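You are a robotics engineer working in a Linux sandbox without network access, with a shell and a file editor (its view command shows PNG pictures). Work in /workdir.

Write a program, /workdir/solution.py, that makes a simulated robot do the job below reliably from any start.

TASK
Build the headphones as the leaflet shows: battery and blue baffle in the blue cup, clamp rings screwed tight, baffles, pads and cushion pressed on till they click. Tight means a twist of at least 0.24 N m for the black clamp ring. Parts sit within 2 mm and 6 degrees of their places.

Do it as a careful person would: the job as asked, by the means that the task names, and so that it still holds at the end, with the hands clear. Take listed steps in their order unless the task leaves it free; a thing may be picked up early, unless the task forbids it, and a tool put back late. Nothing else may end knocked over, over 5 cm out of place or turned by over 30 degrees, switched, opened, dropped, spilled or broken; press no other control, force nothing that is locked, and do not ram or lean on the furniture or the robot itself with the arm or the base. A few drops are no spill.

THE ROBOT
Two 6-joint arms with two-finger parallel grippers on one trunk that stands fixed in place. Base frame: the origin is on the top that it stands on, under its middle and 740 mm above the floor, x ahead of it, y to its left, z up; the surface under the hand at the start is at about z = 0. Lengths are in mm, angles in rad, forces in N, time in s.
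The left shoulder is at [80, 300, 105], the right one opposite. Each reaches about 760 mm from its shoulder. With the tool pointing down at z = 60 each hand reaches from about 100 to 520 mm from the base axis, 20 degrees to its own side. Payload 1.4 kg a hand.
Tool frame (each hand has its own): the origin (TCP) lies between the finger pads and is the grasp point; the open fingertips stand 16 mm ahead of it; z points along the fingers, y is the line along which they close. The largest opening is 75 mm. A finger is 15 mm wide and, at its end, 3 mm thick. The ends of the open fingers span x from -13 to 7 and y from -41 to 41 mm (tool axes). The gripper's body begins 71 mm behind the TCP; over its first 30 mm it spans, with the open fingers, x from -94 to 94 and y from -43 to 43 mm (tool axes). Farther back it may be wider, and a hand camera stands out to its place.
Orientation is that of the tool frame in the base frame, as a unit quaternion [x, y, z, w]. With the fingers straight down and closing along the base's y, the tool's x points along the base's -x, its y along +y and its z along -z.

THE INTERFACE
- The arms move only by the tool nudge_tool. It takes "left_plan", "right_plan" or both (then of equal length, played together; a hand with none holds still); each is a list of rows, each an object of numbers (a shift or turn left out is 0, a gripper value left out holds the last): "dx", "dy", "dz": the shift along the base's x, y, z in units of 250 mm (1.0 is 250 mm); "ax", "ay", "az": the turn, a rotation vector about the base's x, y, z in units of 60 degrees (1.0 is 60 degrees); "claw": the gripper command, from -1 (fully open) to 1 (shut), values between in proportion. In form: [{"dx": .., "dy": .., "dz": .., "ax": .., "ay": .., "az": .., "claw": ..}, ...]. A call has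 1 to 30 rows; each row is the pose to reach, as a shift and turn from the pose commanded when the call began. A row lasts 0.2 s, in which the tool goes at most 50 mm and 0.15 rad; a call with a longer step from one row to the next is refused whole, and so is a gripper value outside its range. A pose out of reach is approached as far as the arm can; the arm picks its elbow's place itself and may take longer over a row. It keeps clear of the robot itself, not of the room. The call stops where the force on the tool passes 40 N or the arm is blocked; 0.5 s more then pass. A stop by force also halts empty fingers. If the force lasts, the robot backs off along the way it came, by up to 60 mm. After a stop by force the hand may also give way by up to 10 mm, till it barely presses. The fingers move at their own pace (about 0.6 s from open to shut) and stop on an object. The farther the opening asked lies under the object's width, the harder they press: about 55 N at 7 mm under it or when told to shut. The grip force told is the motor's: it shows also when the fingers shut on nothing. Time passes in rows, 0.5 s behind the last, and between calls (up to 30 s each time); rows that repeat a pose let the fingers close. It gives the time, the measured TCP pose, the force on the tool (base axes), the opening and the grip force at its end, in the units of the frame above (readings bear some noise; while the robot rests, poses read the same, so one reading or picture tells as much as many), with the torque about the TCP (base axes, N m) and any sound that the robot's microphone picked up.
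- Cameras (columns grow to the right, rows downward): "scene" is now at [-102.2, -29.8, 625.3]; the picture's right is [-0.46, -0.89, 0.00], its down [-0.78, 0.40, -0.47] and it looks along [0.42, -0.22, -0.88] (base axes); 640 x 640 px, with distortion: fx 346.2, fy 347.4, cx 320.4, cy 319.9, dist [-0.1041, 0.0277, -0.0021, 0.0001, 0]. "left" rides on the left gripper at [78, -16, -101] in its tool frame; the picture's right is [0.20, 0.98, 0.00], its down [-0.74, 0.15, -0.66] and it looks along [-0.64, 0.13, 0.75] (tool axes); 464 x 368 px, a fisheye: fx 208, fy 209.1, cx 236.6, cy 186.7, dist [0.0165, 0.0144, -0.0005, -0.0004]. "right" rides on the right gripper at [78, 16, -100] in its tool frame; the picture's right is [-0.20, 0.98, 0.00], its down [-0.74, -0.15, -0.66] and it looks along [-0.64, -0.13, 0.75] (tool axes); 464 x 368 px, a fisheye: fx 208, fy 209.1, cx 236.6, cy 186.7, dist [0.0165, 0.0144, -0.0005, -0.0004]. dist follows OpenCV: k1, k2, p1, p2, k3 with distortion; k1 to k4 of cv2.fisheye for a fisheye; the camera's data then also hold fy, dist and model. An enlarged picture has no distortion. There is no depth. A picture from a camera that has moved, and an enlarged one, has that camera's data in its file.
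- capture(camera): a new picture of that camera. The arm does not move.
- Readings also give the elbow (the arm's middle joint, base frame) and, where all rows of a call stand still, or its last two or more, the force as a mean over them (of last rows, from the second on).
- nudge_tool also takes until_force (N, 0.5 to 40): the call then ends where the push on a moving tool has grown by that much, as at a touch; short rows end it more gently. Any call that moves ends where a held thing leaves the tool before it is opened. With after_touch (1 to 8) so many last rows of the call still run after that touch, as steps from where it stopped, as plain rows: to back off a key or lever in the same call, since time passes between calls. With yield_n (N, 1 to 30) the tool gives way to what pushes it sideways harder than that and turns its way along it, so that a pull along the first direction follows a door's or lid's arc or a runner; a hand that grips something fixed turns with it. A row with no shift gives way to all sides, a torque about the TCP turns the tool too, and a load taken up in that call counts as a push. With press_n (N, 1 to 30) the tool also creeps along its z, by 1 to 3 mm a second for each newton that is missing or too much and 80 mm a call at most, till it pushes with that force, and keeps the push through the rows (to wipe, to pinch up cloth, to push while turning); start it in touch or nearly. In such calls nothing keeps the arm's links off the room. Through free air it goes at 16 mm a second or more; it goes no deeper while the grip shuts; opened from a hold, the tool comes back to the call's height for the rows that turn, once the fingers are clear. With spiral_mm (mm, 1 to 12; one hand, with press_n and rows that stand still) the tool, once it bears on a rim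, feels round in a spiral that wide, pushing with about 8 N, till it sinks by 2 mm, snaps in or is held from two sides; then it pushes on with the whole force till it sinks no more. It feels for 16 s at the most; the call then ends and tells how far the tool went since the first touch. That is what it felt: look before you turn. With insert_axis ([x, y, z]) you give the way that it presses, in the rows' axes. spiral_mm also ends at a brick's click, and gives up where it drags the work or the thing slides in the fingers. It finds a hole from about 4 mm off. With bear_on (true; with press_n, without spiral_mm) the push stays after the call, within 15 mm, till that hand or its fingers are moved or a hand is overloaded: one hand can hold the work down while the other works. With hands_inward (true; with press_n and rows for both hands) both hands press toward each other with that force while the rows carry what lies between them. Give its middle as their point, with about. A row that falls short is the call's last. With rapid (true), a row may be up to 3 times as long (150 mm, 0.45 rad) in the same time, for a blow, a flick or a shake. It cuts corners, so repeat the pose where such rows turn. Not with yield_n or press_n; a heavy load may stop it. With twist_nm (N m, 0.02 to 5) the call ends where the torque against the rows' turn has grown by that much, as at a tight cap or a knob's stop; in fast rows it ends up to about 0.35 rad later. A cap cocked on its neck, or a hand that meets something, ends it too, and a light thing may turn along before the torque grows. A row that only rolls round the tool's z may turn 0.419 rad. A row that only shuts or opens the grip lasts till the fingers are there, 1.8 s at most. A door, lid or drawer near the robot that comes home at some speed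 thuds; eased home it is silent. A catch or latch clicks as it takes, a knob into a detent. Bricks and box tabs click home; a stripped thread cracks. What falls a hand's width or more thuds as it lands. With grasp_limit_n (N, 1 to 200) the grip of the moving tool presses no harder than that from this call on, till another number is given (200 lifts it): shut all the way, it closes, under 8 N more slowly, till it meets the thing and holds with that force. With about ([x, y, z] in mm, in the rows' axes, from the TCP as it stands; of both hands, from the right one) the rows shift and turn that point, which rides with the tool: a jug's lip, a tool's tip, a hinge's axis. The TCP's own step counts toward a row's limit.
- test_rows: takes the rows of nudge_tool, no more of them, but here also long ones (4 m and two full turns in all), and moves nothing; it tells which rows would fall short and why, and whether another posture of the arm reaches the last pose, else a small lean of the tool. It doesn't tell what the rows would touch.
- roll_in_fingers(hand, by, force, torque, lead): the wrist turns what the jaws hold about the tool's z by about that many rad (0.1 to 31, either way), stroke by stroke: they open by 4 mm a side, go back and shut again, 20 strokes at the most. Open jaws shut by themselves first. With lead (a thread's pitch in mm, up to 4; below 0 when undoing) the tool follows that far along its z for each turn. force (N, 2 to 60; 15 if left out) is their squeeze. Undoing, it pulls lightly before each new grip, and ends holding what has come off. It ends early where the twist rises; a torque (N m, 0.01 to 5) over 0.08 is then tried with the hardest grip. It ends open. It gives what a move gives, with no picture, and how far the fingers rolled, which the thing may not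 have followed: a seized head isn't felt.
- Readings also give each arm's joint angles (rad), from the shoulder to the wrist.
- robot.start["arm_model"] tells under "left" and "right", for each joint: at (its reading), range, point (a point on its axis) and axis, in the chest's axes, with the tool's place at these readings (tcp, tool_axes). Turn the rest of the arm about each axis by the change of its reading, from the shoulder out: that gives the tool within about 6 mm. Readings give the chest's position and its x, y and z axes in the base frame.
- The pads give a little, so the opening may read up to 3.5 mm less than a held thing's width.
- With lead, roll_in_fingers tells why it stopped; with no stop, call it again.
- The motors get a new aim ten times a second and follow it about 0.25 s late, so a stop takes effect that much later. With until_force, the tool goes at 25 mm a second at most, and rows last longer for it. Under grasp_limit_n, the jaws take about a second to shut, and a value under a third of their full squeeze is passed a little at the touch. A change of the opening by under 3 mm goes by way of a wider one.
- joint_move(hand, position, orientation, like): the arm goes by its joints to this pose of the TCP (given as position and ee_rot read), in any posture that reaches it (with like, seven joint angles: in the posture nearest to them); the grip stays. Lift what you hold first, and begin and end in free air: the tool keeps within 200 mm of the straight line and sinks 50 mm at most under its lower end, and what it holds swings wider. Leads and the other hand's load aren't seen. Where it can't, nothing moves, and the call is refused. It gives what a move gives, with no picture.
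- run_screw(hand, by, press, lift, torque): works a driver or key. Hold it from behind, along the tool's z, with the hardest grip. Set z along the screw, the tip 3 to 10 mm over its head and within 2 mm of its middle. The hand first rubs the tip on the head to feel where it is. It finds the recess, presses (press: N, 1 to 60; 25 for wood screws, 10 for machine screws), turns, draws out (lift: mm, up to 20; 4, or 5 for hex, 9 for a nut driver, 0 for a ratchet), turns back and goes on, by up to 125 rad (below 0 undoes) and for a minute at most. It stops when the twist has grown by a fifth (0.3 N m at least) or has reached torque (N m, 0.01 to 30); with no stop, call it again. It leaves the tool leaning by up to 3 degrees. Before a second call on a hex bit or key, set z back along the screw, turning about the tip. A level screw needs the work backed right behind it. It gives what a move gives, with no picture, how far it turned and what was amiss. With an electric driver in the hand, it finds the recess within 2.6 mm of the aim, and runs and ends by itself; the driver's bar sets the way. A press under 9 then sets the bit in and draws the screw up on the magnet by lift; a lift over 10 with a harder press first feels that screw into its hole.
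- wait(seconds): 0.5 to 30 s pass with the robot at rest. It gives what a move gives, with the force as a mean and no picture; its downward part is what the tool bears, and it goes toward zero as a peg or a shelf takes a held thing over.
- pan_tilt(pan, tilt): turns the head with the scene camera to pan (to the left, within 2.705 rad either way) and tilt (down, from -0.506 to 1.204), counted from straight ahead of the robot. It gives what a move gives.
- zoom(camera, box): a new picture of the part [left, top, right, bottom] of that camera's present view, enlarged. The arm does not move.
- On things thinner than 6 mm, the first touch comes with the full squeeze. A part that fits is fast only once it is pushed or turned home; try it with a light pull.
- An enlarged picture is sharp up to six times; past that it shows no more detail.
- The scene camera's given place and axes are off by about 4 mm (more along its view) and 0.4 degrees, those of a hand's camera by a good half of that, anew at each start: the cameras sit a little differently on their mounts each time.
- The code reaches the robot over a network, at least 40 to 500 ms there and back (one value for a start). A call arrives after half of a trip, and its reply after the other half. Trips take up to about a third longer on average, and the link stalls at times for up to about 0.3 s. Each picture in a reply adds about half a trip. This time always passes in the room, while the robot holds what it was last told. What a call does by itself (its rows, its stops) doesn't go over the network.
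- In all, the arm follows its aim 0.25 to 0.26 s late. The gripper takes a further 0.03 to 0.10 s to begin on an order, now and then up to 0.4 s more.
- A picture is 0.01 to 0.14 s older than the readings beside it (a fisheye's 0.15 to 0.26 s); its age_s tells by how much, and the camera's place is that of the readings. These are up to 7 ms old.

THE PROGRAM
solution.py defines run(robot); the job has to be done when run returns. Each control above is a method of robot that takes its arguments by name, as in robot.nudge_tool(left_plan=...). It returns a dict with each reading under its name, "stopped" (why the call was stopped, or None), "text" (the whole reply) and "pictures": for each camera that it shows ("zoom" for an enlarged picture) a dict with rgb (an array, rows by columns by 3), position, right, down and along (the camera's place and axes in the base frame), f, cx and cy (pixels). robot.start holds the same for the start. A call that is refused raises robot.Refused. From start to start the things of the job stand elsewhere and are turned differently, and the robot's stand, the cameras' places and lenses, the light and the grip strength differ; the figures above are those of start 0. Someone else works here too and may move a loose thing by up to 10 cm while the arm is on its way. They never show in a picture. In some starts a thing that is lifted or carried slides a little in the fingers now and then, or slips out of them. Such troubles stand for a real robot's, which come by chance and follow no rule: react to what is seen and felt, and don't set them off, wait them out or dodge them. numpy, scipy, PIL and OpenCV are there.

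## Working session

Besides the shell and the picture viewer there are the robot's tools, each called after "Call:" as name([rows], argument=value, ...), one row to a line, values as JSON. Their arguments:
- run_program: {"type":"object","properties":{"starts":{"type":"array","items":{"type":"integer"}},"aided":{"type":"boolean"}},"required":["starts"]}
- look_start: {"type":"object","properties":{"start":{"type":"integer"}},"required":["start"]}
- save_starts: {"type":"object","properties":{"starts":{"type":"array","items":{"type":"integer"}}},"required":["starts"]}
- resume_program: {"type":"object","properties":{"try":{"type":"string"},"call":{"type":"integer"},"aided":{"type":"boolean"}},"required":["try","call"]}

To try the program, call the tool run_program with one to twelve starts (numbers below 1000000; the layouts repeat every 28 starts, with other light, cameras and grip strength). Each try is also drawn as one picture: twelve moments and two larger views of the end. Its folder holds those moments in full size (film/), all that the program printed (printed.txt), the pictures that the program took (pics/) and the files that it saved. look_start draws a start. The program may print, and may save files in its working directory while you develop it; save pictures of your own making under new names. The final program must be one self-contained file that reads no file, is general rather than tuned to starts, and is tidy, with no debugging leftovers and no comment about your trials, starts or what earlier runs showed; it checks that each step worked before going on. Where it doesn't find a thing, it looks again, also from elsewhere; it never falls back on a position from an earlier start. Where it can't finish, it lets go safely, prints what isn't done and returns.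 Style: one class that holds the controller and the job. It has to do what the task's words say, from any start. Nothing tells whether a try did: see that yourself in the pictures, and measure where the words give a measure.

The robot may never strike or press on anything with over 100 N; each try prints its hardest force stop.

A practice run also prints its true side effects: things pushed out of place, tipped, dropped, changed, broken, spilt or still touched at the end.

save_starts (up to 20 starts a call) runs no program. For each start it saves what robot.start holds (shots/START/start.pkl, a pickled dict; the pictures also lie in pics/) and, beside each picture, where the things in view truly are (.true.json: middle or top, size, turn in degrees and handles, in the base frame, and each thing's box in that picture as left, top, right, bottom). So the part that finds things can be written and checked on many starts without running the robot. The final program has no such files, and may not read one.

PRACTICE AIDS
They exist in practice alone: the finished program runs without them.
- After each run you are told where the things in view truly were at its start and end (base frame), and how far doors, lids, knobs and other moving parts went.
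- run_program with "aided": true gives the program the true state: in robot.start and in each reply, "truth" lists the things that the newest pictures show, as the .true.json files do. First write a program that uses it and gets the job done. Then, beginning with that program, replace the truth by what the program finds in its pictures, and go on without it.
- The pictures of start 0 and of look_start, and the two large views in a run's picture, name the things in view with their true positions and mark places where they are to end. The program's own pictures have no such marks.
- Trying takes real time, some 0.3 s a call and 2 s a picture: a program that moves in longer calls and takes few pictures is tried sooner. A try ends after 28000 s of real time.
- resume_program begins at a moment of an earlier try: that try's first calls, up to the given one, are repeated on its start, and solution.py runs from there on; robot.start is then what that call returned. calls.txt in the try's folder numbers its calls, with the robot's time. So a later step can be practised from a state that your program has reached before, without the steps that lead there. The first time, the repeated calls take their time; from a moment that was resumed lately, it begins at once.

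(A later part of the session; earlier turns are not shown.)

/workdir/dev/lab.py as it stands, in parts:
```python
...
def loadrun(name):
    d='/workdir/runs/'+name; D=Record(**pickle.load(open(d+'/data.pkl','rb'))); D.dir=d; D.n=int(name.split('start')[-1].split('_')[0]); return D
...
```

```bash
cd /workdir; cat src/90_job.py; cat dev/lab.py dev/stub.py
```

```text
    # ------------------------------------------------------------ handling

    def choose(self, name, place):
        """The part for a place: one that already lies there, else the one on that side."""
        if self.missing(name) > 0:
            self.survey(name)
        parts = [part for part in self.loose if part.name == name]
        if not parts:
            raise Setback(f'no {name} is to be seen')
        return max(parts, key=lambda part: (self.lies_at(part, place), middle(part)[1] * PLACES[place][1, 3]))

    def approach(self, part, goal):
        """Brings a hand over a part.  Returns the grip to take, the part's pose as seen, and the pose at which it
        has to be set down on its way (None if that grip takes it to its goal)."""
        for _ in range(4):
            options, stop = self.ways(part, goal)
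            if not options and not part.sure:
                self.see(self.hover(self.arms, middle(part), (65, 100)), part)
                continue
            option = self.travel(options)
            seen = self.see(option.arm, part)
            T = part.pose @ option.hold
            if norm(change(option.pose, T) * LEVER) < 30:
                if self.strain(option.arm, T[None], option.opening, part)[0] < option.pick + 1.5:
                    return option, seen, stop
        raise Setback(f'no sure grip on the {part.name}')

    def pick(self, part, option, seen):
        """Takes up a part from just over it, after one more look."""
        arm, kind = option.arm, part.kind
        T = seen @ option.hold
        above = carry(seen, kind.skin)[:, 2].max() - carry(T, TIP)[2] + 8
        self.glide(arm, backed_off(T, above), 12)
        seen = self.see(arm, part)
        if norm(change(T, seen @ option.hold) * LEVER) > 12:
            raise Setback(f'the {part.name} has moved')
        self.glide(arm, seen @ option.hold, 4)
        self.settle(arm, seen @ option.hold)
        self.jaws(arm, 0)
        arm.part, arm.held, arm.width, part.sure = part, option.tip @ inv(self.tool(arm)) @ seen, option.width, False
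        self.feel(arm)
        self.glide(arm, pose((0, 0, 22)) @ self.tool(arm), 7)
        self.feel(arm)
        T = self.tool(arm) @ arm.held
        view = self.look(arm, carry(T, kind.middle), kind.radius + 12)
        found = locate(view, kind, [T], 5, (1.5, 1.5, 1.5, .04, .04, .04))
        if found.score > .35:
            arm.held = inv(self.tool(arm)) @ found.pose

    def bring(self, arm, goals, rise):
        """Carries the part in a hand to rise mm over the handiest of some poses, and returns that."""
        poses = goals @ inv(arm.held)
        costs = self.strain(arm, poses, arm.width + 3, arm.part, 3) + np.arange(len(poses)) / 500
        choice = self.travel(self.ranked(arm, poses, costs, rise))
        self.feel(arm)
        return choice.pose @ arm.held

    def let_go(self, arm):
        """Opens the fingers a little, draws them off the part and opens them fully."""
        part, arm.part = arm.part, None
        part.pose = self.tool(arm) @ arm.held
        self.relax(arm)
        self.jaws(arm, arm.width + 5)
        self.glide(arm, backed_off(self.tool(arm), RISE - 2), 8)
        self.jaws(arm, 75)
        return part

    def set_down(self, arm, goals):
        kind = arm.part.kind
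        goal = self.bring(arm, pose((0, 0, 1.5)) @ goals, 15)
        self.check_hold(arm, self.look(arm, carry(self.tool(arm) @ arm.held, kind.middle), kind.radius + 12))
        self.glide(arm, aligned(kind, pose((0, 0, -1.5)) @ goal, self.tool(arm) @ arm.held) @ inv(arm.held), 3)
        self.let_go(arm)

    def put_aside(self, arm):
        """Sets the part in a hand down on a free spot of the board, as it hangs."""
        part = arm.part
        part.pose = self.tool(arm) @ arm.held
        hanging = pose(-middle(part)) @ part.pose
        self.set_down(arm, np.array([self.rest(part.kind, pose(spot) @ yaw(k * pi / 3) @ hanging)
                                     for spot in self.free_spots(part)[:80] for k in range(6)]))

    def press(self, arm, T):
        """Presses down at a tool pose, ever harder, till something clicks."""
        for force in 8, 14, 20, 26:
            if not self.clicked:
                self.follow(arm, self.trace(arm, [T] * 3), push=force)

    def insert(self, arm, place):
        """Seats the part in a hand.  While it is seen to stay proud or aside, lifts it and allows for that drift."""
        kind, drift = arm.part.kind, np.zeros(3)
        self.bring(arm, self.place_pose(place) @ kind.seat @ symmetries(kind), kind.entry + 12)
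        self.glide(arm, pose((0, 0, kind.entry + 6)) @ self.sight(arm, place, 1), 3)
        T = self.sight(arm, place, .5)
        for tolerance in 1.1, 1.2, 1.3, 1.5, 1.7:
            T = pose(-drift) @ T
            if place == 'band':             # the cushion's thick side, which hangs lower, is led by the band
                for shift in (-2, 0, 29), (-2, 0, 22), (1.5, 0, 21):
                    self.glide(arm, pose(shift) @ T, 2)
                self.wiggle(arm, T, 21, 12)
                self.glide(arm, pose((0, 0, -2)) @ T, 2)
            else:
                self.wiggle(arm, T, kind.entry + 3.5, kind.proud - 3)
            self.press(arm, self.tool(arm))
            self.doubt[30:, 30:] += spread(.7, .7, .006)
            if kind.clicks and self.clicked:
                return
            T = self.sight(arm, place, .5)
            off = change(T @ arm.held, self.tool(arm) @ arm.held)[:3]
            if self.clicked and max(norm(off[:2]), off[2] - kind.proud) < tolerance:
                return
            drift = np.clip(drift + off * [.7, .7, 0], -2.5, 2.5)
            self.glide(arm, pose((0, 0, kind.entry + 6) - drift) @ T, 3)
        raise Setback(f'the {arm.part.name} does not go into its place')

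    def look_over(self, place):
        """Brings an empty hand over a place."""
        return self.hover(self.arms, carry(self.place_pose(place), OVER), (65, 110))

    def assemble(self, name, place):
        """Brings a part to its place, by way of a stopover if no one grip can, and checks that it sits there."""
        kind = KINDS[name]
        for arm in self.arms:
            if arm.part:                    # after a setback: begin anew, with a free view of the place
                self.put_aside(arm)
                self.watch(self.look_over(place), place, 1)
        for _ in range(5):
            part = self.choose(name, place)
            if self.lies_at(part, place):
                if self.clicked if kind.clicks else self.examine(self.look_over(place), part, place, 1):
                    break
            option, seen, stop = self.approach(part, self.place_pose(place) @ kind.seat)
            self.pick(part, option, seen)
            if stop is not None:
                self.set_down(option.arm, stop @ symmetries(kind))
                continue
            self.insert(option.arm, place)
            self.let_go(option.arm)
            if kind.clicks or self.examine(option.arm, part, place, .7):
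                break
        else:
            raise Setback(f'the {name} does not get to its place')
        self.drop(part)
        if place != 'band' and kind.seat[2, 3] > 20:
            self.models[place] = shape(*self.models[place].solids, *shifted(kind.model, kind.seat[:3, 3], kind.clicks))

    # ------------------------------------------------------------ screwing

    def ring_poses(self, arm, place):
        """Upright tool poses round the ring of a cup, 0.1 rad apart, in the order in which they screw it down."""
        ring = self.place_pose(place) @ KINDS['ring'].seat
        outward = np.arctan2(*(ring[:2, 3] - arm.chain.base)[::-1])
        grip = grip_pose(pose((0, 0, 7)), 0)
        return np.array([pose(ring[:3, 3]) @ yaw(outward - angle) @ grip for angle in np.arange(-13, 14) * .1])

    def grip_ring(self, arm, place, share):
        """Brings the open fingers to the beginning of a stroke and shuts them on the ring."""
        self.watch(arm, place, share)
        poses = self.ring_poses(arm, place)
        self.glide(arm, poses[0], 5)
        self.settle(arm, poses[0])
        self.jaws(arm, 0, 25)
        if abs(arm.opening - 53) > 4:
            raise Setback('the clamp ring is not between the fingers')
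        self.follow(arm, self.trace(arm, poses[[0, 0]]), push=10)
        return poses

    def screw(self, place):
        """Runs the ring of a cup down, bearing on it so that its baffle stays clicked in, and tightens it."""
        arm = min(self.arms, key=lambda arm: norm(self.place_pose(place)[:2, 3] - arm.chain.base))
        self.travel([Record(arm=arm, pose=self.ring_poses(arm, place)[0], rise=25, opening=64)])
        stiff = False
        for stroke in range(12):
            poses = self.grip_ring(arm, place, .7 if stroke else 1)
            if stiff:                       # the proof: a slow short turn has to meet the full twist
                path = self.trace(arm, [moved(poses[0], change(poses[0], poses[1]) * .4 * k) for k in range(1, 21)])
                tight = self.follow(arm, path, push=10, twist_nm=PROOF_TWIST)
            else:
                tight = self.follow(arm, self.trace(arm, poses[1:]), push=10, twist_nm=RUN_TWIST)
            done, stiff = stiff and tight, tight
            self.doubt[30:, 30:] += spread(.7, .7, .008)
            self.press(arm, self.tool(arm))
            self.relax(arm)
            self.jaws(arm, 64)
            if done and self.clicked:
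                break
            here = norm(change(poses, self.tool(arm))[:, 3:], axis=1).argmin()
            self.follow(arm, self.trace(arm, pose((0, 0, 3)) @ poses[here::-1]))
        else:
            raise Setback('a clamp ring does not get tight')
        self.glide(arm, pose((0, 0, 35)) @ self.tool(arm), 8)
        self.anchor(arm)
        self.models[place] = shape(*self.models[place].solids, *CLAMP)
        self.watch(arm, place, 1)

    # ------------------------------------------------------------ the job

    def recover(self):
        """After a setback: lets go of what isn't properly held, and draws low hands up."""
        for part in self.loose:
            part.sure = False
        for arm in self.arms:
            if arm.part and (abs(arm.opening + 1 - arm.width) > 5 or arm.part.kind.clicks and self.clicked):
                part, arm.part = arm.part, None
                part.pose = self.rest(part.kind, self.tool(arm) @ arm.held)
            if not arm.part and arm.opening < 70:
                self.jaws(arm, arm.opening + 8)
            if carry(self.tool(arm), TIP)[2] < 70:
                self.call('nudge_tool', **{arm.name + '_plan': [{'dz': k * .032} for k in range(1, 6)]})
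                arm.adrift = True
            if arm.adrift:
                self.anchor(arm)

    def attempt(self, action, *arguments):
        """Does a step, anew after each setback."""
        self.shunned = []
        for tries_left in range(7, -1, -1):
            try:
                if tries_left < 7:
                    self.recover()
                return action(*arguments)
            except Setback:
                if not tries_left:
                    raise

    def prepare(self):
        if self.board is None:
            for arm in self.arms:
                self.anchor(arm)
            self.find_frame()
        for arm in self.arms:
            if not arm.calibrated:
                self.calibrate(arm)
        self.survey(self.steps[0][0])

    def withdraw(self):
        for arm in self.arms:
            if arm.part:
                self.put_aside(arm)
        for arm in self.arms:
            self.park(arm)

    def do_steps(self):
        while self.steps:
            name, place = self.steps[0]
            if name == 'screw':
                self.attempt(self.screw, place)
            else:
                self.clicked = not KINDS[name].clicks
                self.attempt(self.assemble, name, place)
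            self.steps.pop(0)

    def build(self):
        try:
            self.attempt(self.prepare)
            self.do_steps()
            print('The headphones are built.')
        except Setback as setback:
            print(f'Gave up, as {setback}.  Not done:', ', '.join(f'{name} ({place})' for name, place in self.steps))
        try:
            self.recover()
            if self.board is not None:
                self.attempt(self.withdraw)
        except Setback as setback:
            print(f'The hands are not drawn back, as {setback}.')


def run(robot):
    HeadphoneBuilder(robot).build()
from core import *
import time,traceback
NAMES={'battery':'battery','module':'module','felt':'felt','blue baffle':'blue baffle','red baffle':'red baffle','driver':'driver','grille':'grille','clamp':'ring','ear pad':'pad','cushion':'cushion'}
D6=np.array([1,1,1,57.3,57.3,57.3])
def kind_of(t): return next((n for k,n in NAMES.items() if k in t['name']),None)
def true_pose(t):
    n=kind_of(t); return pose(t['centre'])@yaw(np.radians(t['yaw'])+(pi/2 if n=='cushion' else 0))@pose(-KINDS[n].middle)
class Base(HeadphoneBuilder):
    def __init__(s,robot):
        s.start_log(robot); super().__init__(robot)
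    def start_log(s,robot):
        s.log=[]; s.views=[]; s.truth=robot.start.get('truth'); s.n=int(os.getcwd().split('start')[-1].split('_')[0]); s.f=open('log.txt','w'); s.tag=''
    def p(s,*a): print('[%d %.0f]'%(len(s.log),s.readings['time_s']),*a,file=s.f,flush=True)
    def call(s,c,**k):
        r=super().call(c,**k)
        if r.get('truth'): s.truth=r['truth']
        s.log.append(dict(c=c,k=k,r={a:b for a,b in r.items() if a!='pictures'},q=[a.q for a in s.arms],aim=[a.aim for a in s.arms]))
        known=('taken','time_s','left_','right_','chest','head','text','pictures','truth','stopped')
        ex={a:b for a,b in r.items() if not a.startswith(known) and 'joints allow' not in a and 'times; it has' not in a}
        if c!='test_rows' and (ex or r.get('stopped')): s.p('  !',c,r.get('stopped'),ex)
        if c=='test_rows' and 'fall short' in r['text']: s.p('  ! test',r['text'][:160])
        return r
    def picture(s,camera,view,point=None,radius=None):
        v=super().picture(camera,view,point,radius); v.i=len(s.log); v.raw=v.lens['rgb']; s.last_view=v; fn=sys._getframe(2).f_code.co_name
        arm=[a for a in s.arms if a.name==camera]
        s.views.append(dict(i=v.i,cam=camera,pose=v.pose,lens={k:x for k,x in v.lens.items() if k!='rgb'},tag=s.tag,fn=fn,point=point,qs=[a.q for a in s.arms],error=s.error,truth=s.truth,**(dict(q=arm[0].q,tool=s.tool(arm[0]),mount=arm[0].mount,opening=arm[0].opening,held=arm[0].held) if arm else {})))
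        return v
    def show(s,v,items,tag=''): cv2.imwrite('v%03d_%s.jpg'%(v.i,tag),drawv(v,items,1,v.rgb.shape[0]!=640)[...,::-1],[1,88])
    def save(s): pickle.dump(dict(log=s.log,views=s.views,board=s.board,error=s.error,doubt=s.doubt,chains=[a.chain for a in s.arms]),open('data.pkl','wb'))

def loadrun(name):
    d='/workdir/runs/'+name; D=Record(**pickle.load(open(d+'/data.pkl','rb'))); D.dir=d; D.n=int(name.split('start')[-1].split('_')[0]); return D
def getv(D,m):
    f=sorted(glob.glob(D.dir+'/pics/*.png'),key=lambda f:int(os.path.basename(f).split('_')[0]))[-len(D.views):][[x['i'] for x in D.views].index(m['i'])]; raw=cv2.imread(f)[...,::-1].copy()
    v=Record(**m); v.raw=raw; v.lens=dict(v.lens,rgb=raw); v.rgb=cv2.GaussianBlur(raw.astype(np.float32),(0,0),.7); v.blockers=[]; v.softened={}
    if 'tool' in m: v.blockers=[lambda p:hand_distance(carry(inv(m['tool']),p),m['opening'])-.6]
    return v

STATE=('error','doubt','arms','board','loose','models','steps','clicked','shunned')
class Lab(Base):
    """the real program with logging, pictures and checkpoints"""
    stop_at=None
    @classmethod
    def make(cls,robot):
        if robot.start['time_s']<1: return cls(robot)
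        b=cls.__new__(cls); b.start_log(robot); b.robot=robot
        fs=glob.glob('/workdir/runs/*_start%d/ck/*.pkl'%b.n); f=min(fs,key=lambda f:(round(abs(float(os.path.basename(f)[:-4])-robot.start['time_s']),1),-os.path.getmtime(f)))
        st=pickle.load(open(f,'rb')); robot.start.setdefault('pictures',{})['scene']=st.pop('scene'); b.__dict__.update(st); b.read(robot.start); b.p('resumed',f,b.steps[:1]); b.resumed=True
        for p in b.loose: p.kind=KINDS[p.name]
        return b
    def ck(s):
        os.makedirs('ck',exist_ok=True); st={k:getattr(s,k) for k in STATE}; st['scene']={'position':s.robot.start['pictures']['scene']['position']}
        pickle.dump(st,open('ck/%.1f.pkl'%s.readings['time_s'],'wb'))
    def attempt(s,action,*a):
        if action.__name__=='prepare' and getattr(s,'resumed',0): return
        if s.stop_at is not None and len(STEPS)-len(s.steps)>=s.stop_at and a: raise Setback('stop_at')
        if a: s.call('wait',seconds=.5); s.ck()
        s.p('STEP',action.__name__,*a,'cpu %.0f'%time.process_time()); s.tag=str(a[0] if a else '')
        def act(*a):
            try: return action(*a)
            except Setback as e: s.p('SETBACK',e,[f.name for f in traceback.extract_tb(e.__traceback__)][2:-1]); raise
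        return super().attempt(act,*a)
    def near(s,name,p,r=60): return [(t['centre'],t['tilt']) for t in s.truth or [] if kind_of(t)==name and norm(np.array(t['centre'][:2])-p[:2])<r]
    def fit_frame(s,v,g): r=super().fit_frame(v,g); s.p('frame',r[0][:2,3],'%.2f %.2f'%(np.degrees(np.arctan2(r[0][1,0],r[0][0,0])),r[1])); return r
    def survey(s,w):
        n=len(s.views); super().survey(w); s.p('survey',len(s.views)-n,'views; missing',{k:s.missing(k) for k in KINDS if s.missing(k)},[(p.name,round(float(p.merit),2)) for p in s.loose if p.merit<1.4])
    def find_fingers(s,arm): m=arm.mount; r=super().find_fingers(arm); s.p('fingers',arm.name,r,change(m,arm.mount)[:3],'%.2f'%LAST[0].score); return r
    def fix(s,arm,v):
        place=min(PLACES,key=lambda p:norm((s.place_pose(p)-s.tool(arm))[:2,3])); wide=v.lens.get('model')=='fisheye'
        T=inv(s.place_pose(place))@s.tool(arm); r=super().fix(arm,v); d=change(T,inv(s.place_pose(place))@s.tool(arm))*D6
        s.p(' fix','W' if wide else 'c',place,r,'%.2f %d'%(LAST[0].score,LAST[0].count),d[:3].round(1),'%.1f'%norm(d[3:]),'F',(s.error[30:]*[1,1,57.3]).round(1))
        s.views[-1].update(fixed=v.pose,frame=s.frame_pose(),left=len(s.steps))
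        if wide or not arm.part: s.show(v,[(frame_shape(s.models),s.frame_pose())],'fix')
        return r
    def see(s,arm,part):
        P=part.pose; n=len(s.views); s.first=None
        try: r=super().see(arm,part); s.p(' see',part.name,arm.name,'%.2f'%LAST[0].score,(change(P,r)*D6).round(1),'tilt %.0f'%np.degrees(tilt(r)),'dz %.1f'%(r-s.rest(part.kind,r))[2,3]); s.views[-1].update(name=part.name,found=r,guess=P); s.show(s.last_view,[(part.kind.model,r)],'see'); return r
        except Setback: s.p(' see FAILED',part.name,middle(part),s.near(part.name,middle(part),150)); raise
    def approach(s,part,goal):
        o,seen,stop=r=super().approach(part,goal); s.p(' option',o.arm.name,'cost %.1f pick %.1f pitch %.2f'%(o.cost,o.pick,tilt(o.hold@pose(turn=(pi,0,0)))),'at',middle(part).round(),'stop',None if stop is None else stop[:3,3].round()); return r
    def pick(s,part,o,seen):
        super().pick(part,o,seen); a=o.arm; s.p(' held %.2f'%LAST[0].score,(change(inv(o.hold),a.held)*D6).round(1),a.opening); s.views[-1].update(name=part.name,found=s.tool(a)@a.held); s.show(s.last_view,[(part.kind.model,s.tool(a)@a.held)],'held')
    def check_hold(s,arm,v):
        H=arm.held
        try: super().check_hold(arm,v)
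        finally:
            s.hold_score=LAST[0].score
            if arm.held is not H: s.p(' SLID',(change(H,arm.held)*D6).round(1))
    def sight(s,arm,place,share):
        try: T=super().sight(arm,place,share); s.p(' off %.2f'%s.hold_score,(change(T@arm.held,s.tool(arm)@arm.held)*D6).round(1)); return T
        finally: v=s.last_view; v.blockers=v.blockers[:1]; s.show(v,[(arm.part.kind.model,s.tool(arm)@arm.held)],'sight')
    def examine(s,arm,part,place,share):
        r=super().examine(arm,part,place,share); K=part.kind; S=aligned(K,s.place_pose(place)@K.seat,part.pose)
        s.p('EXAMINE',part.name,r,'%.2f'%LAST[0].score,(change(S,part.pose)*D6).round(1),s.near(part.name,S[:3,3])); s.show(s.last_view,[(K.model,part.pose)],'exam'); return r
    def grip_ring(s,arm,place,share):
        r=super().grip_ring(arm,place,share); s.p(' ring',arm.name,arm.opening,[(t['name'][:6],t['centre'],t['yaw']) for t in s.truth or [] if ('clamp' in t['name'] or 'baffle' in t['name']) and norm(np.array(t['centre'][:2])-s.place_pose(place)[:2,3])<30]); return r
    def follow(s,arm,path,*a,**k):
        q=arm.q; r=super().follow(arm,path,*a,**k)
        if 'twist_nm' in k: s.p(' stroke',k['twist_nm'],r,'dq6 %.2f'%(arm.q[5]-q[5]),s.readings[arm.name+'_torque'],s.readings[arm.name+'_force'])
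        return r
import core
LAST=[None]; _fit=core.fit
def _logged(*a,**k): LAST[0]=_fit(*a,**k); return LAST[0]
core.fit=_logged
def lab_run(robot,stop_at=None,cls=Lab):
    b=cls.make(robot); b.stop_at=stop_at
    try: b.build()
    except Exception: b.p(traceback.format_exc()[-1200:])
    finally:
        b.p('END cpu %.0f'%time.process_time(),b.steps[:1]); b.save(); robot.pan_tilt(pan=2.5,tilt=-.5)
import os,sys; os.environ['OMP_NUM_THREADS']=os.environ['OPENBLAS_NUM_THREADS']='1'; sys.path.insert(0,'/workdir/dev')
from lab import lab_run
def run(robot): lab_run(robot)
```

```bash
cd /workdir; cat dev/lg; for k in 58 61 70 59 63; do echo "== $k"; grep -E 'STEP|SETBACK|END' runs/029_start$k/log.txt | cut -c1-150 | tail -12; done; cat dev/fk; wc -l dev/fake.py
```

```text
#!/bin/bash
grep -v "${2:- fix True\|place cost}" /workdir/runs/$1*/log.txt | sed 's/\.0,/,/g; s/\.0)/)/g; s/\.0]/]/g; s/  */ /g; s/\. / /g; s/\[ /[/g' | cut -c1-${3:-200}
== 58
[62 102] STEP assemble battery blue cpu 23
[91 146] STEP assemble module red cpu 25
[94 154] SETBACK no way for the arm to get there ['approach', 'approach']
[94 154] SETBACK no way for the arm to get there ['approach', 'approach']
[94 154] SETBACK no way for the arm to get there ['approach', 'approach']
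[94 154] SETBACK no way for the arm to get there ['approach', 'approach']
[94 154] SETBACK no way for the arm to get there ['approach', 'approach']
[94 154] SETBACK no way for the arm to get there ['approach', 'approach']
[94 154] SETBACK no way for the arm to get there ['approach', 'approach']
[94 154] SETBACK no way for the arm to get there ['approach', 'approach']
[94 154] STEP withdraw cpu 28
[94 154] END cpu 28 [('module', 'red')]
== 61
[274 494] STEP assemble driver red cpu 36
[304 552] STEP assemble driver blue cpu 37
[324 593] SETBACK the left arm stopped short: stopped in row 29 (left hand): the held thing left the tool; the commanded pose is now the measured one 
[335 609] SETBACK the driver is not where it was ['approach', 'approach', 'see']
[446 870] SETBACK no driver is to be seen []
[561 1121] SETBACK no driver is to be seen []
[606 1218] SETBACK the driver is not where it was ['approach', 'approach', 'see']
[642 1295] SETBACK the driver is not where it was ['approach', 'approach', 'see']
[693 1401] SETBACK the driver is not where it was ['approach', 'approach', 'see']
[744 1508] SETBACK the driver is not where it was ['approach', 'approach', 'see']
[744 1508] STEP withdraw cpu 122
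[746 1516] END cpu 122 [('driver', 'blue')]
== 70
[90 143] SETBACK the module is not where it was ['approach', 'approach', 'see']
[119 196] STEP assemble felt red cpu 20
[122 206] SETBACK no way for the arm to get there ['approach', 'approach']
[122 206] SETBACK no way for the arm to get there ['approach', 'approach']
[122 206] SETBACK no way for the arm to get there ['approach', 'approach']
[122 206] SETBACK no way for the arm to get there ['approach', 'approach']
[122 206] SETBACK no way for the arm to get there ['approach', 'approach']
[122 206] SETBACK no way for the arm to get there ['approach', 'approach']
[122 206] SETBACK no way for the arm to get there ['approach', 'approach']
[122 206] SETBACK no way for the arm to get there ['approach', 'approach']
[122 206] STEP withdraw cpu 26
[122 206] END cpu 26 [('felt', 'red')]
== 59
[79 109] STEP assemble module red cpu 17
[103 143] STEP assemble felt red cpu 19
[106 143] SETBACK no way for the arm to get there ['approach', 'approach']
[116 157] SETBACK no way for the arm to get there ['approach', 'approach']
[118 157] SETBACK no way for the arm to get there ['approach', 'approach']
[121 157] SETBACK no way for the arm to get there ['approach', 'approach']
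[123 157] SETBACK no way for the arm to get there ['approach', 'approach']
[126 157] SETBACK no way for the arm to get there ['approach', 'approach']
[128 157] SETBACK no way for the arm to get there ['approach', 'approach']
[131 157] SETBACK no way for the arm to get there ['approach', 'approach']
[131 157] STEP withdraw cpu 22
[131 157] END cpu 22 [('felt', 'red')]
== 63
[393 641] STEP assemble grille red cpu 42
[419 682] STEP assemble ring red cpu 44
[475 801] SETBACK the ring does not go into its place []
[544 933] SETBACK the ring does not go into its place []
[615 1066] SETBACK the ring does not go into its place []
[686 1198] SETBACK the ring does not go into its place []
[756 1330] SETBACK the ring does not go into its place []
[827 1462] SETBACK the ring does not go into its place []
[897 1594] SETBACK the ring does not go into its place []
[966 1724] SETBACK the ring does not go into its place []
[968 1726] STEP withdraw cpu 79
[978 1743] END cpu 79 [('ring', 'red')]
#!/bin/bash
# fk seed layouts...
cd /workdir/dev; export OMP_NUM_THREADS=1 OPENBLAS_NUM_THREADS=1; s=$1; shift
echo "$@" | tr ' ' '\n' | xargs -P 2 -n 1 python3 fake.py $s 2>&1 | sort -n | cut -c1-${W:-420}
78 dev/fake.py
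```

```bash
cd /workdir; awk '/STEP assemble ring red/{f=1} f' runs/029_start63/log.txt | grep -v ' fix . .* True' | sed 's/  */ /g' | cut -c1-190 | head -50; echo; awk '/STEP assemble driver blue/{f=1} f' runs/029_start61/log.txt | grep -v ' fix . .* True' | sed 's/  */ /g'| cut -c1-220 | head -30; cat dev/fake.py
```

```text
[419 682] STEP assemble ring red cpu 44
[422 686] see ring right 0.65 [-1.3 1.5 -1.1 -0.2 0.5 -0.1] tilt 20 dz -0.9
[422 686] option right cost 3.3 pick 2.9 pitch 0.20 at [ 186. -202. 16.] stop None
[424 688] see ring right 0.62 [-0.4 0.7 -0.9 0.1 -0.2 0. ] tilt 20 dz -1.0
[429 695] held 0.66 [ 0.4 -0. 0.5 0.7 0.9 0.1] 52.9
[433 698] off 0.75 [ 1.1 -2. 25. -0.1 -0.2 0. ]
[435 701] off 0.72 [-0.3 -1.4 19.5 -0. 0.1 0. ]
[437 713] ! nudge_tool None {'heard': 'pop'}
[442 718] off 0.72 [-0.4 0.4 3.3 -0.4 -0.1 0. ]
[450 738] off 0.66 [-0. -0.1 3.3 -0.3 -0. 0. ]
[458 758] off 0.63 [-0.2 -0.2 3.3 -0.1 0.1 0. ]
[466 778] off 0.70 [ 0.2 -0.2 3.3 -0.4 -0.4 0. ]
[474 798] SLID [-1.1 -0.2 -0.1 0.6 -5.3 0. ]
[474 798] off 0.26 [ 1.7 -0.4 8.8 -2.2 -5.5 0. ]
[475 801] SETBACK the ring does not go into its place []
[492 821] see ring right 0.79 [ 1. -2.5 -3.8 0.9 0.4 -0. ] tilt 0 dz 7.0
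[492 821] option right cost 0.1 pick 0.0 pitch 0.00 at [ 269. -218. 20.] stop None
[494 823] see ring right 0.74 [-0.4 0.7 6.6 -0. 0. -0. ] tilt 0 dz 6.5
[498 829] held 0.74 [-0.4 0.1 -1.6 0.3 0.1 -0.1] 52.2
[502 831] off 0.76 [ 0.8 -0.5 23.6 0.4 0.2 -0. ]
[504 834] off 0.82 [-0.1 -0.5 18.7 -0. 0.4 -0. ]
[511 851] off 0.69 [-0.1 -0.1 3.1 0. 0.1 -0. ]
[519 871] off 0.70 [-0.1 -0.3 3.2 -0. 0.1 0. ]
[527 890] off 0.70 [-0. -0.3 3.2 -0.1 0.1 -0. ]
[535 910] off 0.71 [ 0.1 -0.1 3.1 -0.1 0.2 0. ]
[543 930] off 0.70 [-0. -0.3 3.1 -0.2 0.2 0. ]
[544 933] SETBACK the ring does not go into its place []
[561 952] see ring right 0.77 [-0.2 -1.1 -2.1 0.3 -0.5 -0. ] tilt 0 dz 6.5
[561 952] option right cost 0.1 pick 0.0 pitch 0.00 at [ 285. -217. 20.] stop None
[563 953] see ring right 0.73 [-0.3 0.3 6.4 -0.1 0.1 0. ] tilt 0 dz 6.4
[569 961] held 0.73 [ 1.1 0. -0.6 0.3 0.6 -0.3] 53.0
[573 964] off 0.74 [ 0.6 -0.4 24.2 0.1 0.2 0. ]
[575 966] off 0.79 [ 0.6 -0.5 17.8 -0.2 0. -0. ]
[582 984] off 0.68 [-0.2 -0. 3.2 -0.1 0.2 -0. ]
[590 1004] off 0.75 [-0.4 0.1 3.2 0. 0.2 0. ]
[598 1023] off 0.74 [-0.4 -0.1 3.2 0. 0.2 -0. ]
[606 1043] off 0.63 [-0. 0.3 3.3 0.1 -0.1 -0. ]
[614 1063] off 0.73 [ 0. -0. 3.2 -0.1 0.1 -0. ]
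[615 1066] SETBACK the ring does not go into its place []
[632 1084] see ring right 0.78 [ 0.3 -0.8 -2.2 0.4 -0.3 -0. ] tilt 0 dz 6.7
[632 1084] option right cost 0.1 pick 0.0 pitch 0.00 at [ 286. -216. 20.] stop None
[634 1086] see ring right 0.71 [-0.3 0.8 6.5 -0. 0. 0. ] tilt 0 dz 6.5
[640 1094] held 0.75 [-0.5 -0. -0.8 0.3 0.4 0.1] 52.4
[644 1096] off 0.76 [-0.2 -0.2 23.3 0. 0.5 0. ]
[646 1099] off 0.74 [-1.3 0.3 18. -0.1 0.2 0. ]
[653 1116] off 0.68 [-0.2 0.2 3.1 -0.2 0.2 0. ]
[661 1136] off 0.70 [-0.3 0.2 3.1 -0. 0.2 -0. ]
[669 1156] off 0.69 [-0.3 -0.4 3.2 -0. 0.1 -0. ]
[677 1176] off 0.70 [-0.3 -0.3 3.2 -0.1 0.2 0. ]
[685 1195] off 0.70 [-0.2 -0.3 3.1 -0.2 0.1 0. ]

[304 552] STEP assemble driver blue cpu 37
[309 565] see driver left 1.00 [-0.2 -0.4 -0.5 -0.2 -2. -0.1] tilt 42 dz -0.9
[309 565] option left cost 9.8 pick 6.1 pitch 0.60 at [131. 212. 16.] stop None
[311 567] see driver left 1.00 [ 0.3 -0.3 -1. -0.6 -0.6 -0.5] tilt 43 dz -1.2
[317 577] held 0.92 [ 2.1 0.4 0.8 -1.3 1.5 -0.3] 37.7
[321 583] SLID [-0.2 -0.1 1.3 0.5 1.8 0.3]
[321 583] off 0.64 [-2.7 -1.4 11.1 -1.8 0.1 0. ]
[323 586] off 1.00 [ 0.1 -0.1 9.4 -0.1 -0.2 0. ]
[324 593] ! nudge_tool stopped in row 29 (left hand): the held thing left the tool; the commanded pose is now the measured one {}
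[324 593] SETBACK the left arm stopped short: stopped in row 29 (left hand): the held thing left the tool; the commanded pose is now the measured one ['insert', 'wiggle']
[331 605] EXAMINE driver False 0.29 [ 0.2 -1.8 0. 0. 0. 0. ] [([239.0, 274.0, 46.0], 27)]
[335 609] see FAILED driver [241.4 281.58 43.33] [([239.0, 274.0, 46.0], 27), ([237.0, 148.0, 43.0], 0)]
[335 609] SETBACK the driver is not where it was ['approach', 'approach', 'see']
[352 637] ! test right hand would fall short: row 12, 13, 14 (row 12: the arm would meet the other arm; short by 22.0 mm and 0.0 rad; no clear posture reaches the last pose from
[353 637] ! test right hand would fall short: row 11, 12, 13 (row 11: the arm would meet the other arm; short by 35.0 mm and 0.052 rad; another posture of the arm reaches the la
[358 647] ! test right hand would fall short: row 2, 3, 4 (row 2: the arm would meet the other arm; short by 46.0 mm and 0.087 rad; another posture of the arm reaches the last p
[436 840] ! test left hand would fall short: row 10, 11, 12 (row 10: the arm would meet the robot's body; short by 5.0 mm and 0.0 rad; no clear posture reaches the last pose fro
[446 870] survey 29 views; missing {'driver': 1} []
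[446 870] SETBACK no driver is to be seen []
[463 894] ! test right hand would fall short: row 11, 12, 13 (row 11: the arm would meet the other arm; short by 49.0 mm and 0.07 rad; no clear posture reaches the last pose fro
[464 894] ! test right hand would fall short: row 10, 11, 12 (row 10: the arm would meet the other arm; short by 29.0 mm and 0.0 rad; no clear posture reaches the last pose from
[524 1044] ! test right hand would fall short: row 10, 11, 12 (row 10: the arm would meet the other arm; short by 10.0 mm and 0.017 rad; no clear posture reaches the last pose fr
[546 1089] ! test right hand would fall short: row 11, 12 (row 11: the arm would meet the robot's body; short by 24.0 mm and 0.052 rad; no clear posture reaches the last pose fro
[561 1121] survey 29 views; missing {'driver': 1} []
[561 1121] SETBACK no driver is to be seen []
[577 1144] ! test right hand would fall short: row 10, 11, 12 (row 10: the arm would meet the other arm; short by 6.0 mm and 0.0 rad; no clear posture reaches the last pose from 
[600 1201] survey 13 views; missing {} [('driver', 1.18)]
[606 1218] see FAILED driver [265.5 186.84 21.16] [([239.0, 274.0, 46.0], 27), ([237.0, 148.0, 43.0], 0)]
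[606 1218] SETBACK the driver is not where it was ['approach', 'approach', 'see']
[638 1290] survey 12 views; missing {} [('driver', 1.35)]
"""kinematic dry run of the whole job with perfect perception"""
from lab import *
import core
LAY=pickle.load(open('/workdir/dev/layouts.pkl','rb'))
HS=np.array([[-1,37,-4,21],[1,-39,-1,17],[-37,45,-43,24],[-38,-56,-30,9],[4,61,-53,13],[-3,-55,-53,21],[83,21,-97,7],[85,19,-135,27],[67,17,-114,27],[-31,-13,-97,52],[10,0,-70,10],[-85,0,-70,12],[-82,60,-67,18],[-75,-53,-68,26.]])
def box(P,lo,hi):
    g=np.maximum(np.array(lo)-P,P-np.array(hi)); return norm(np.maximum(g,0),axis=-1)+np.minimum(g.max(-1),0)
def body_gap(arm,Q):
    T=forward(arm.chain,Q); L=link_poses(arm.chain,Q)[1]; B=np.r_[arm.chain.base,0]
    H=HS[:,:3]*[1,-arm.side,1]; H[:6,1]-=np.sign(H[:6,1])*(75-arm.opening)/2*np.array([1,1,.5,.5,.5,.5]); P=carry(T,H); U=unit(L[:,2]-L[:,1])[:,None]; V=P-L[:,1][:,None]; s=np.clip(dot(V,U),0,260)
    P1=carry(np.array([yaw(-q[0]) for q in Q]),P-B)
    return (np.min([box(P-B,(-25.9,-98.8,-99),(25.9,98.8,59.2)),box(P1,(-36,-23.5,-99),(34.3,23.5,141)),norm(V-s[...,None]*U,axis=-1)-37.8],0)-HS[:,3]).min(1)
core.locate=lambda view,kind,g,*a:Record(pose=g[0],score=1.); core.favour=lambda view,kind,found,*a:found
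class Fake(HeadphoneBuilder):
    def __init__(s,n,seed=0):
        st=pickle.load(open('/workdir/shots/%d/start.pkl'%n,'rb')); super().__init__(Record(start=st,Refused=KeyError)); F,P,miss=LAY[n]; s.n=n; s.rng=np.random.default_rng(seed*100+n)
        s.board=pose((*F,12)); s.make_homes(); s.notes=[]; s.nrows=0; s.worst=99; s.asks=0; s.step=''
        if seed: s.error[:30]=s.rng.multivariate_normal(np.zeros(30),s.doubt[:30,:30])*.9; s.make_homes()
        for a in s.arms: a.aim=forward(a.chain,a.q); a.adrift=False
        for k,t in P:
            K=KINDS[k]; c=np.array(t['centre']); Tt=true_pose(t)
            G=[Tt] if t['tilt']<3 else s.guesses(K,c*[1,1,0])
            if t['tilt']>=3: G=[min(G,key=lambda T:abs(np.degrees(tilt(T))-t['tilt'])+3*abs(twist(inv(Tt)@levelled(K,T))[5]))]
            s.loose.append(Record(name=k,kind=K,pose=s.rest(K,G[0]),merit=2,sure=False))
        for k in miss:
            p=Record(name=k,kind=KINDS[k],pose=pose((*F,12)),merit=2,sure=False); s.loose.append(p); s.shove(p,500)
        for p in s.loose:
            if seed and s.rng.random()<.3: s.shove(p,100)
    def shove(s,p,r):
        for _ in range(500):
            d=s.rng.uniform(-r,r,2); c=middle(p)[:2]+d; l=c-s.board[:2,3]
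            if norm(d)>r or c[0]<80 or not(-352<l[0]<238 and abs(l[1])<425) or (l[0]>165-p.kind.radius and abs(l[1])<230+p.kind.radius): continue
            T=s.rest(p.kind,pose((*d,0))@p.pose) if tilt(p.pose)>1.2 else s.guesses(p.kind,np.r_[c,0])[-1 if p.kind.symmetry==ROUND else 0]
            X=s.posts(p); room=(norm(X[:,:2]-c,axis=1)-X[:,3]).min()
            if room>p.kind.radius+8 and min(box(np.r_[c-a.chain.base,0],(-36,-100,-9),(36,100,9)) for a in s.arms)>p.kind.radius+15 and norm(c)>90: p.pose=T; return
    def call(s,c,**k): return dict(stopped=None)
    def objection(s,arm,path):
        s.asks+=1; Q=np.vstack([np.linspace(a,b,4)[1:] for a,b in zip([arm.q,*path[:-1]],path)]); g=body_gap(arm,Q); o=s.arms[arm.side>0]
        g=np.minimum(g,[nearest(s.body(arm,q),s.body(o,o.q))-55 for q in Q])
        return '' if g.min()>0 else 'no clear posture' if g[-1]<0 else 'fall short'
    def command(s,arm,Q,**k):
        Q=np.array(Q); s.nrows+=len(Q); lim=np.minimum(Q-arm.chain.limits[:,0],arm.chain.limits[:,1]-Q).min(); g=body_gap(arm,Q).min(); lw=s.leeway(arm,Q,arm.opening).min()
        jump=abs(np.diff(np.vstack([arm.q,Q]),axis=0)).max()
        if lim<-.01 or g<-4 or lw<0 or jump>.35: s.notes.append('%s: %s lim %.2f body %.0f lee %.0f jump %.2f'%(s.step,'/'.join([f.name for f in traceback.extract_stack()][-5:-2]),lim,g,lw,jump))
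        arm.q=Q[-1]; arm.aim=forward(arm.chain,arm.q); return 'twist_nm' in k
    def follow(s,arm,path,push=0,**k): s.clicked=s.clicked or push>0; return s.command(arm,path,**k)
    def anchor(s,arm): arm.adrift=False
    def jaws(s,arm,o,force=200): arm.opening=o if o else 53 if force==25 else s.width-1
    def pick(s,part,o,seen): s.width=o.width; super().pick(part,o,seen)
    def look(s,*a): return Record(blockers=[],pose=None)
    def find_fingers(s,a): return True
    def fix(s,a,v): return True
    def see(s,arm,part): part.sure=True; return part.pose
    def check_hold(s,arm,v): pass
    def examine(s,*a): return True
    def survey(s,w):
        for a in s.arms: s.park(a)
    def wiggle(s,arm,T,top,bottom): s.command(arm,s.trace(arm,[pose((0,0,z))@T for z in np.linspace(top,max(bottom,0),4)]))
    def approach(s,part,goal):
        o,seen,stop=r=super().approach(part,goal); p=pitch_of(o.hold)
        if abs(o.tip[1,2])>.1 or o.cost>14 or abs(p)>.5 and stop is None or part.name=='cushion' and o.cost>14: s.notes.append('%s %s c%.0f p%.1f t%.0f%s'%(s.step,o.arm.name[0],o.cost,p,np.degrees(tilt(part.pose)),('' if stop is None else ' STOP')+(' CANT' if abs(o.tip[1,2])>.1 else '')))
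        return r
    def attempt(s,action,*a):
        s.step=' '.join(a)
        def act(*a):
            try: return action(*a)
            except Setback as e:
                if sum('SETBACK' in x and x.startswith(s.step) for x in s.notes)>2: print(s.n,'FAIL',s.board[:2,3],s.notes[-1],[(middle(p).round(),round(np.degrees(tilt(p.pose)))) for p in s.loose if p.name in s.step],file=sys.stderr); os._exit(0)
                s.notes.append('%s SETBACK %s %s'%(s.step,e,[f.name for f in traceback.extract_tb(e.__traceback__)][2:-1])); raise
        return super().attempt(act,*a)
def pitch_of(H): return -np.arcsin(H[2,0])
if __name__=='__main__':
    import io,contextlib
    seed=int(sys.argv[1])
    for n in map(int,sys.argv[2:]):
        t=time.time(); b=Fake(n,seed)
        with contextlib.redirect_stdout(io.StringIO()): b.build()
        N=list(dict.fromkeys(b.notes)); print(n,'OK' if not b.steps else 'FAIL',b.board[:2,3],'%.0fs rows %d asks %d |'%(time.time()-t,b.nrows,b.asks),' | '.join(N),flush=True)
```

```bash
cd /workdir; for d in runs/026_* runs/028_* runs/029_*; do echo "== $d"; grep -E "STEP (assemble ring|screw|assemble pad)|heard|stroke" $d/log.txt | awk '/assemble ring/{f=1} /assemble pad/{f=0} f' | sed 's/  */ /g; s/! nudge_tool None//; s/ cpu.*//; s/dq6.*//' | tr '\n' ';' | cut -c1-900; echo; done
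```

```text
== runs/026_start36

== runs/026_start41

== runs/026_start46

== runs/026_start47

== runs/026_start48

== runs/026_start53

== runs/028_start36
[302 465] STEP assemble ring red;[327 504] STEP screw red;[335 519] stroke 0.4 False ;[343 537] stroke 0.4 False ;[353 556] stroke 0.4 False ;[361 574] stroke 0.4 False ;[371 594] stroke 0.4 False ;[381 610] stroke 0.4 True ;[391 622] stroke 0.35 True ;[396 627] STEP assemble ring blue;[424 677] STEP screw blue;[431 691] stroke 0.4 False ;[441 710] stroke 0.4 False ;[451 730] stroke 0.4 False ;[461 749] stroke 0.4 False ;[471 770] stroke 0.4 False ;[481 786] stroke 0.4 True ;[489 794] stroke 0.35 True ;

== runs/028_start41
[327 523] STEP assemble ring red;[344 554]  {'heard': 'pop'};[351 561] STEP screw red;[362 586]  {'heard': 'snap'};[362 586] stroke 0.4 False ;[370 603] stroke 0.4 False ;[378 621] stroke 0.4 False ;[388 640] stroke 0.4 False ;[398 660] stroke 0.4 False ;[407 677] stroke 0.4 True ;[416 694] stroke 0.35 False ;[426 704] stroke 0.4 True ;[436 716] stroke 0.35 True ;[441 722] STEP assemble ring blue;[466 758] STEP screw blue;[474 774] stroke 0.4 False ;[482 791] stroke 0.4 False ;[490 808] stroke 0.4 False ;[500 828] stroke 0.4 False ;[509 847] stroke 0.4 False ;[518 864] stroke 0.4 True ;[528 882] stroke 0.35 True ;

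== runs/028_start46
[506 883] STEP assemble ring red;[531 923] STEP screw red;[539 941] stroke 0.4 False ;[548 960] stroke 0.4 False ;[558 979] stroke 0.4 False ;[566 998] stroke 0.4 False ;[575 1018] stroke 0.4 False ;[585 1036] stroke 0.4 True ;[594 1055] stroke 0.35 False ;[604 1066] stroke 0.4 True ;[614 1081] stroke 0.35 True ;[619 1087] STEP assemble ring blue;[646 1133] STEP screw blue;[658 1162] stroke 0.4 False ;[666 1180] stroke 0.4 False ;[674 1197] stroke 0.4 False ;[682 1215] stroke 0.4 False ;[691 1235] stroke 0.4 False ;[699 1251] stroke 0.4 True ;[708 1262] stroke 0.35 True ;

== runs/028_start47
[337 525] STEP assemble ring red;[362 568] STEP screw red;[369 582] stroke 0.4 False ;[379 601] stroke 0.4 False ;[389 620] stroke 0.4 False ;[399 640] stroke 0.4 False ;[408 660] stroke 0.4 False ;[417 677] stroke 0.4 True ;[427 693] stroke 0.35 True ;[432 699] STEP assemble ring blue;[452 736]  {'heard': 'pop'};[459 743] STEP screw blue;[470 770]  {'heard': 'snap'};[470 770] stroke 0.4 False ;[480 789] stroke 0.4 False ;[490 808] stroke 0.4 False ;[498 826] stroke 0.4 False ;[507 845] stroke 0.4 False ;[517 862] stroke 0.4 True ;[527 877] stroke 0.35 True ;

== runs/028_start48
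[379 683] STEP assemble ring red;[402 723] STEP screw red;[411 740] stroke 0.4 False ;[421 761] stroke 0.4 False ;[431 782] stroke 0.4 False ;[441 802] stroke 0.4 False ;[451 824] stroke 0.4 False ;[460 842] stroke 0.4 True ;[470 855] stroke 0.35 True ;[475 862] STEP assemble ring blue;[503 914] STEP screw blue;[511 930] stroke 0.4 False ;[520 950] stroke 0.4 False ;[530 970] stroke 0.4 False ;[540 991] stroke 0.4 False ;[550 1013] stroke 0.4 False ;[560 1031] stroke 0.4 True ;[570 1044] stroke 0.35 True ;

== runs/028_start53
[380 655] STEP assemble ring red;[398 688]  {'heard': 'pop'};[405 696] STEP screw red;[415 719]  {'heard': 'snap'};[415 719] stroke 0.4 False ;[423 737] stroke 0.4 False ;[431 755] stroke 0.4 False ;[439 774] stroke 0.4 False ;[448 794] stroke 0.4 False ;[457 815] stroke 0.4 True ;[465 833] stroke 0.35 False ;[473 842] stroke 0.4 True ;[483 853] stroke 0.35 True ;[488 859] STEP assemble ring blue;[506 892]  {'heard': 'pop'};[513 900] STEP screw blue;[521 916]  {'heard': 'snap'};[521 916] stroke 0.4 False ;[529 934] stroke 0.4 False ;[538 953] stroke 0.4 False ;[546 972] stroke 0.4 False ;[556 994] stroke 0.4 False ;[565 1012] stroke 0.4 True ;[573 1024] stroke 0.35 True ;

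== runs/029_start56
[336 546] STEP assemble ring red;[362 589] STEP screw red;[370 605] stroke 0.4 False ;[380 626] stroke 0.4 False ;[388 645] stroke 0.4 False ;[398 665] stroke 0.4 False ;[407 687] stroke 0.4 False ;[417 706] stroke 0.4 True ;[425 723] stroke 0.35 False ;[434 736] stroke 0.4 True ;[444 751] stroke 0.35 True ;[451 758] STEP assemble ring blue;[480 808] STEP screw blue;[491 836] stroke 0.4 False ;[499 854] stroke 0.4 False ;[509 875] stroke 0.4 False ;[517 893] stroke 0.4 False ;[526 914] stroke 0.4 False ;[536 932] stroke 0.4 True ;[544 947] stroke 0.35 True ;

== runs/029_start58

== runs/029_start59

== runs/029_start61

== runs/029_start63
[419 682] STEP assemble ring red;[437 713]  {'heard': 'pop'};

== runs/029_start70
```

```bash
cd /workdir/dev; cat > /tmp/t.py <<'E'
from lab import *
D=loadrun('029_start63')
for i in range(434,446):
    L=D.log[i]; r=L['r']
    tr=[(t['name'][:10],t['centre'],t['yaw'],t['tilt']) for t in r.get('truth') or [] if ('clamp' in t['name'] or 'red baffle' in t['name'] or 'frame' in t['name'])]
    print(i+1,L['c'],len(L['k'].get('right_plan',[])),r.get('right_position'),r.get('right_force'),r.get('right_torque'),r.get('heard'),tr if L['c'] in('zoom','capture') else '')
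E
PYTHONPATH=. python3 /tmp/t.py
```

```text
Traceback (most recent call last):
  File "/tmp/t.py", line 1, in <module>
    from lab import *
  File "/workdir/dev/lab.py", line 1, in <module>
    from core import *
  File "/workdir/dev/core.py", line 3, in <module>
    import linecache; linecache.cache['SRC']=(len(_src),None,_src.splitlines(True),'SRC'); exec(compile(_src,'SRC','exec'))
                                                                                           ~~~~^^^^^^^^^^^^^^^^^^^^^^^^^^^^
  File "SRC", line 9, in <module>
    import cv2
ModuleNotFoundError: No module named 'cv2'
```

```bash
cd /workdir/dev; echo $PYTHONPATH; PYTHONPATH=$PYTHONPATH:. python3 /tmp/t.py; cat ed.py
```

```text
435 zoom 0 None None None None [('black clam', [182.0, 19.0, 17.0], 37.0, 22), ('red baffle', [287.0, -101.0, 40.0], -60.0, 0), ('black clam', [287.0, -103.0, 65.0], 146.0, 0), ('headphone ', [357.0, -35.0, 28.0], -90.0, 0)]
436 nudge_tool 30 [286.2, -94.9, 69.5] [-1.1, -0.7, -0.7] [-0.02, -0.06, -0.04] None 
437 nudge_tool 24 [286.8, -95.1, 64.5] [4.0, 1.6, 4.3] [-0.05, 0.01, 0.05] pop 
438 nudge_tool 3 [287.9, -96.2, 63.5] [0.8, 1.3, 9.7] [-0.09, 0.04, 0.01] None 
439 nudge_tool 3 [287.8, -95.8, 63.2] [1.8, 0.6, 11.4] [-0.03, 0.16, -0.03] None 
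440 nudge_tool 3 [287.9, -96.2, 62.3] [-0.1, -0.1, 13.0] [0.05, 0.22, -0.01] None 
441 nudge_tool 3 [288.1, -96.3, 61.9] [2.9, 1.3, 19.5] [0.0, 0.29, -0.03] None 
442 zoom 0 None None None None [('black clam', [182.0, 19.0, 17.0], 37.0, 22), ('red baffle', [287.0, -101.0, 39.0], -60.0, 0), ('black clam', [287.0, -101.0, 49.0], 146.0, 0), ('headphone ', [357.0, -36.0, 28.0], -90.0, 0)]
443 nudge_tool 9 [288.8, -96.6, 75.4] [0.4, 0.8, -2.1] [0.03, -0.01, 0.0] None 
444 nudge_tool 30 [287.0, -96.8, 66.0] [-1.9, -0.3, -0.6] [-0.01, -0.05, 0.01] None 
445 nudge_tool 24 [287.7, -96.6, 64.3] [0.8, -0.9, 3.5] [-0.15, 0.0, 0.03] None 
446 nudge_tool 3 [288.6, -97.5, 63.0] [2.7, 2.0, 9.6] [-0.26, 0.05, 0.02] None 
def sub(f,a,b,n=1):
    f='/workdir/src/'+f if '/' not in f else '/workdir/'+f
    s=open(f).read(); assert s.count(a)>=1,(f,a); open(f,'w').write(s.replace(a,b) if n==0 else s.replace(a,b,n))
def between(f,a,b,new):
    f='/workdir/src/'+f if '/' not in f else '/workdir/'+f
    s=open(f).read(); i=s.index(a); j=s.index(b,i+1) if b else len(s); open(f,'w').write(s[:i]+new+s[j:])
```

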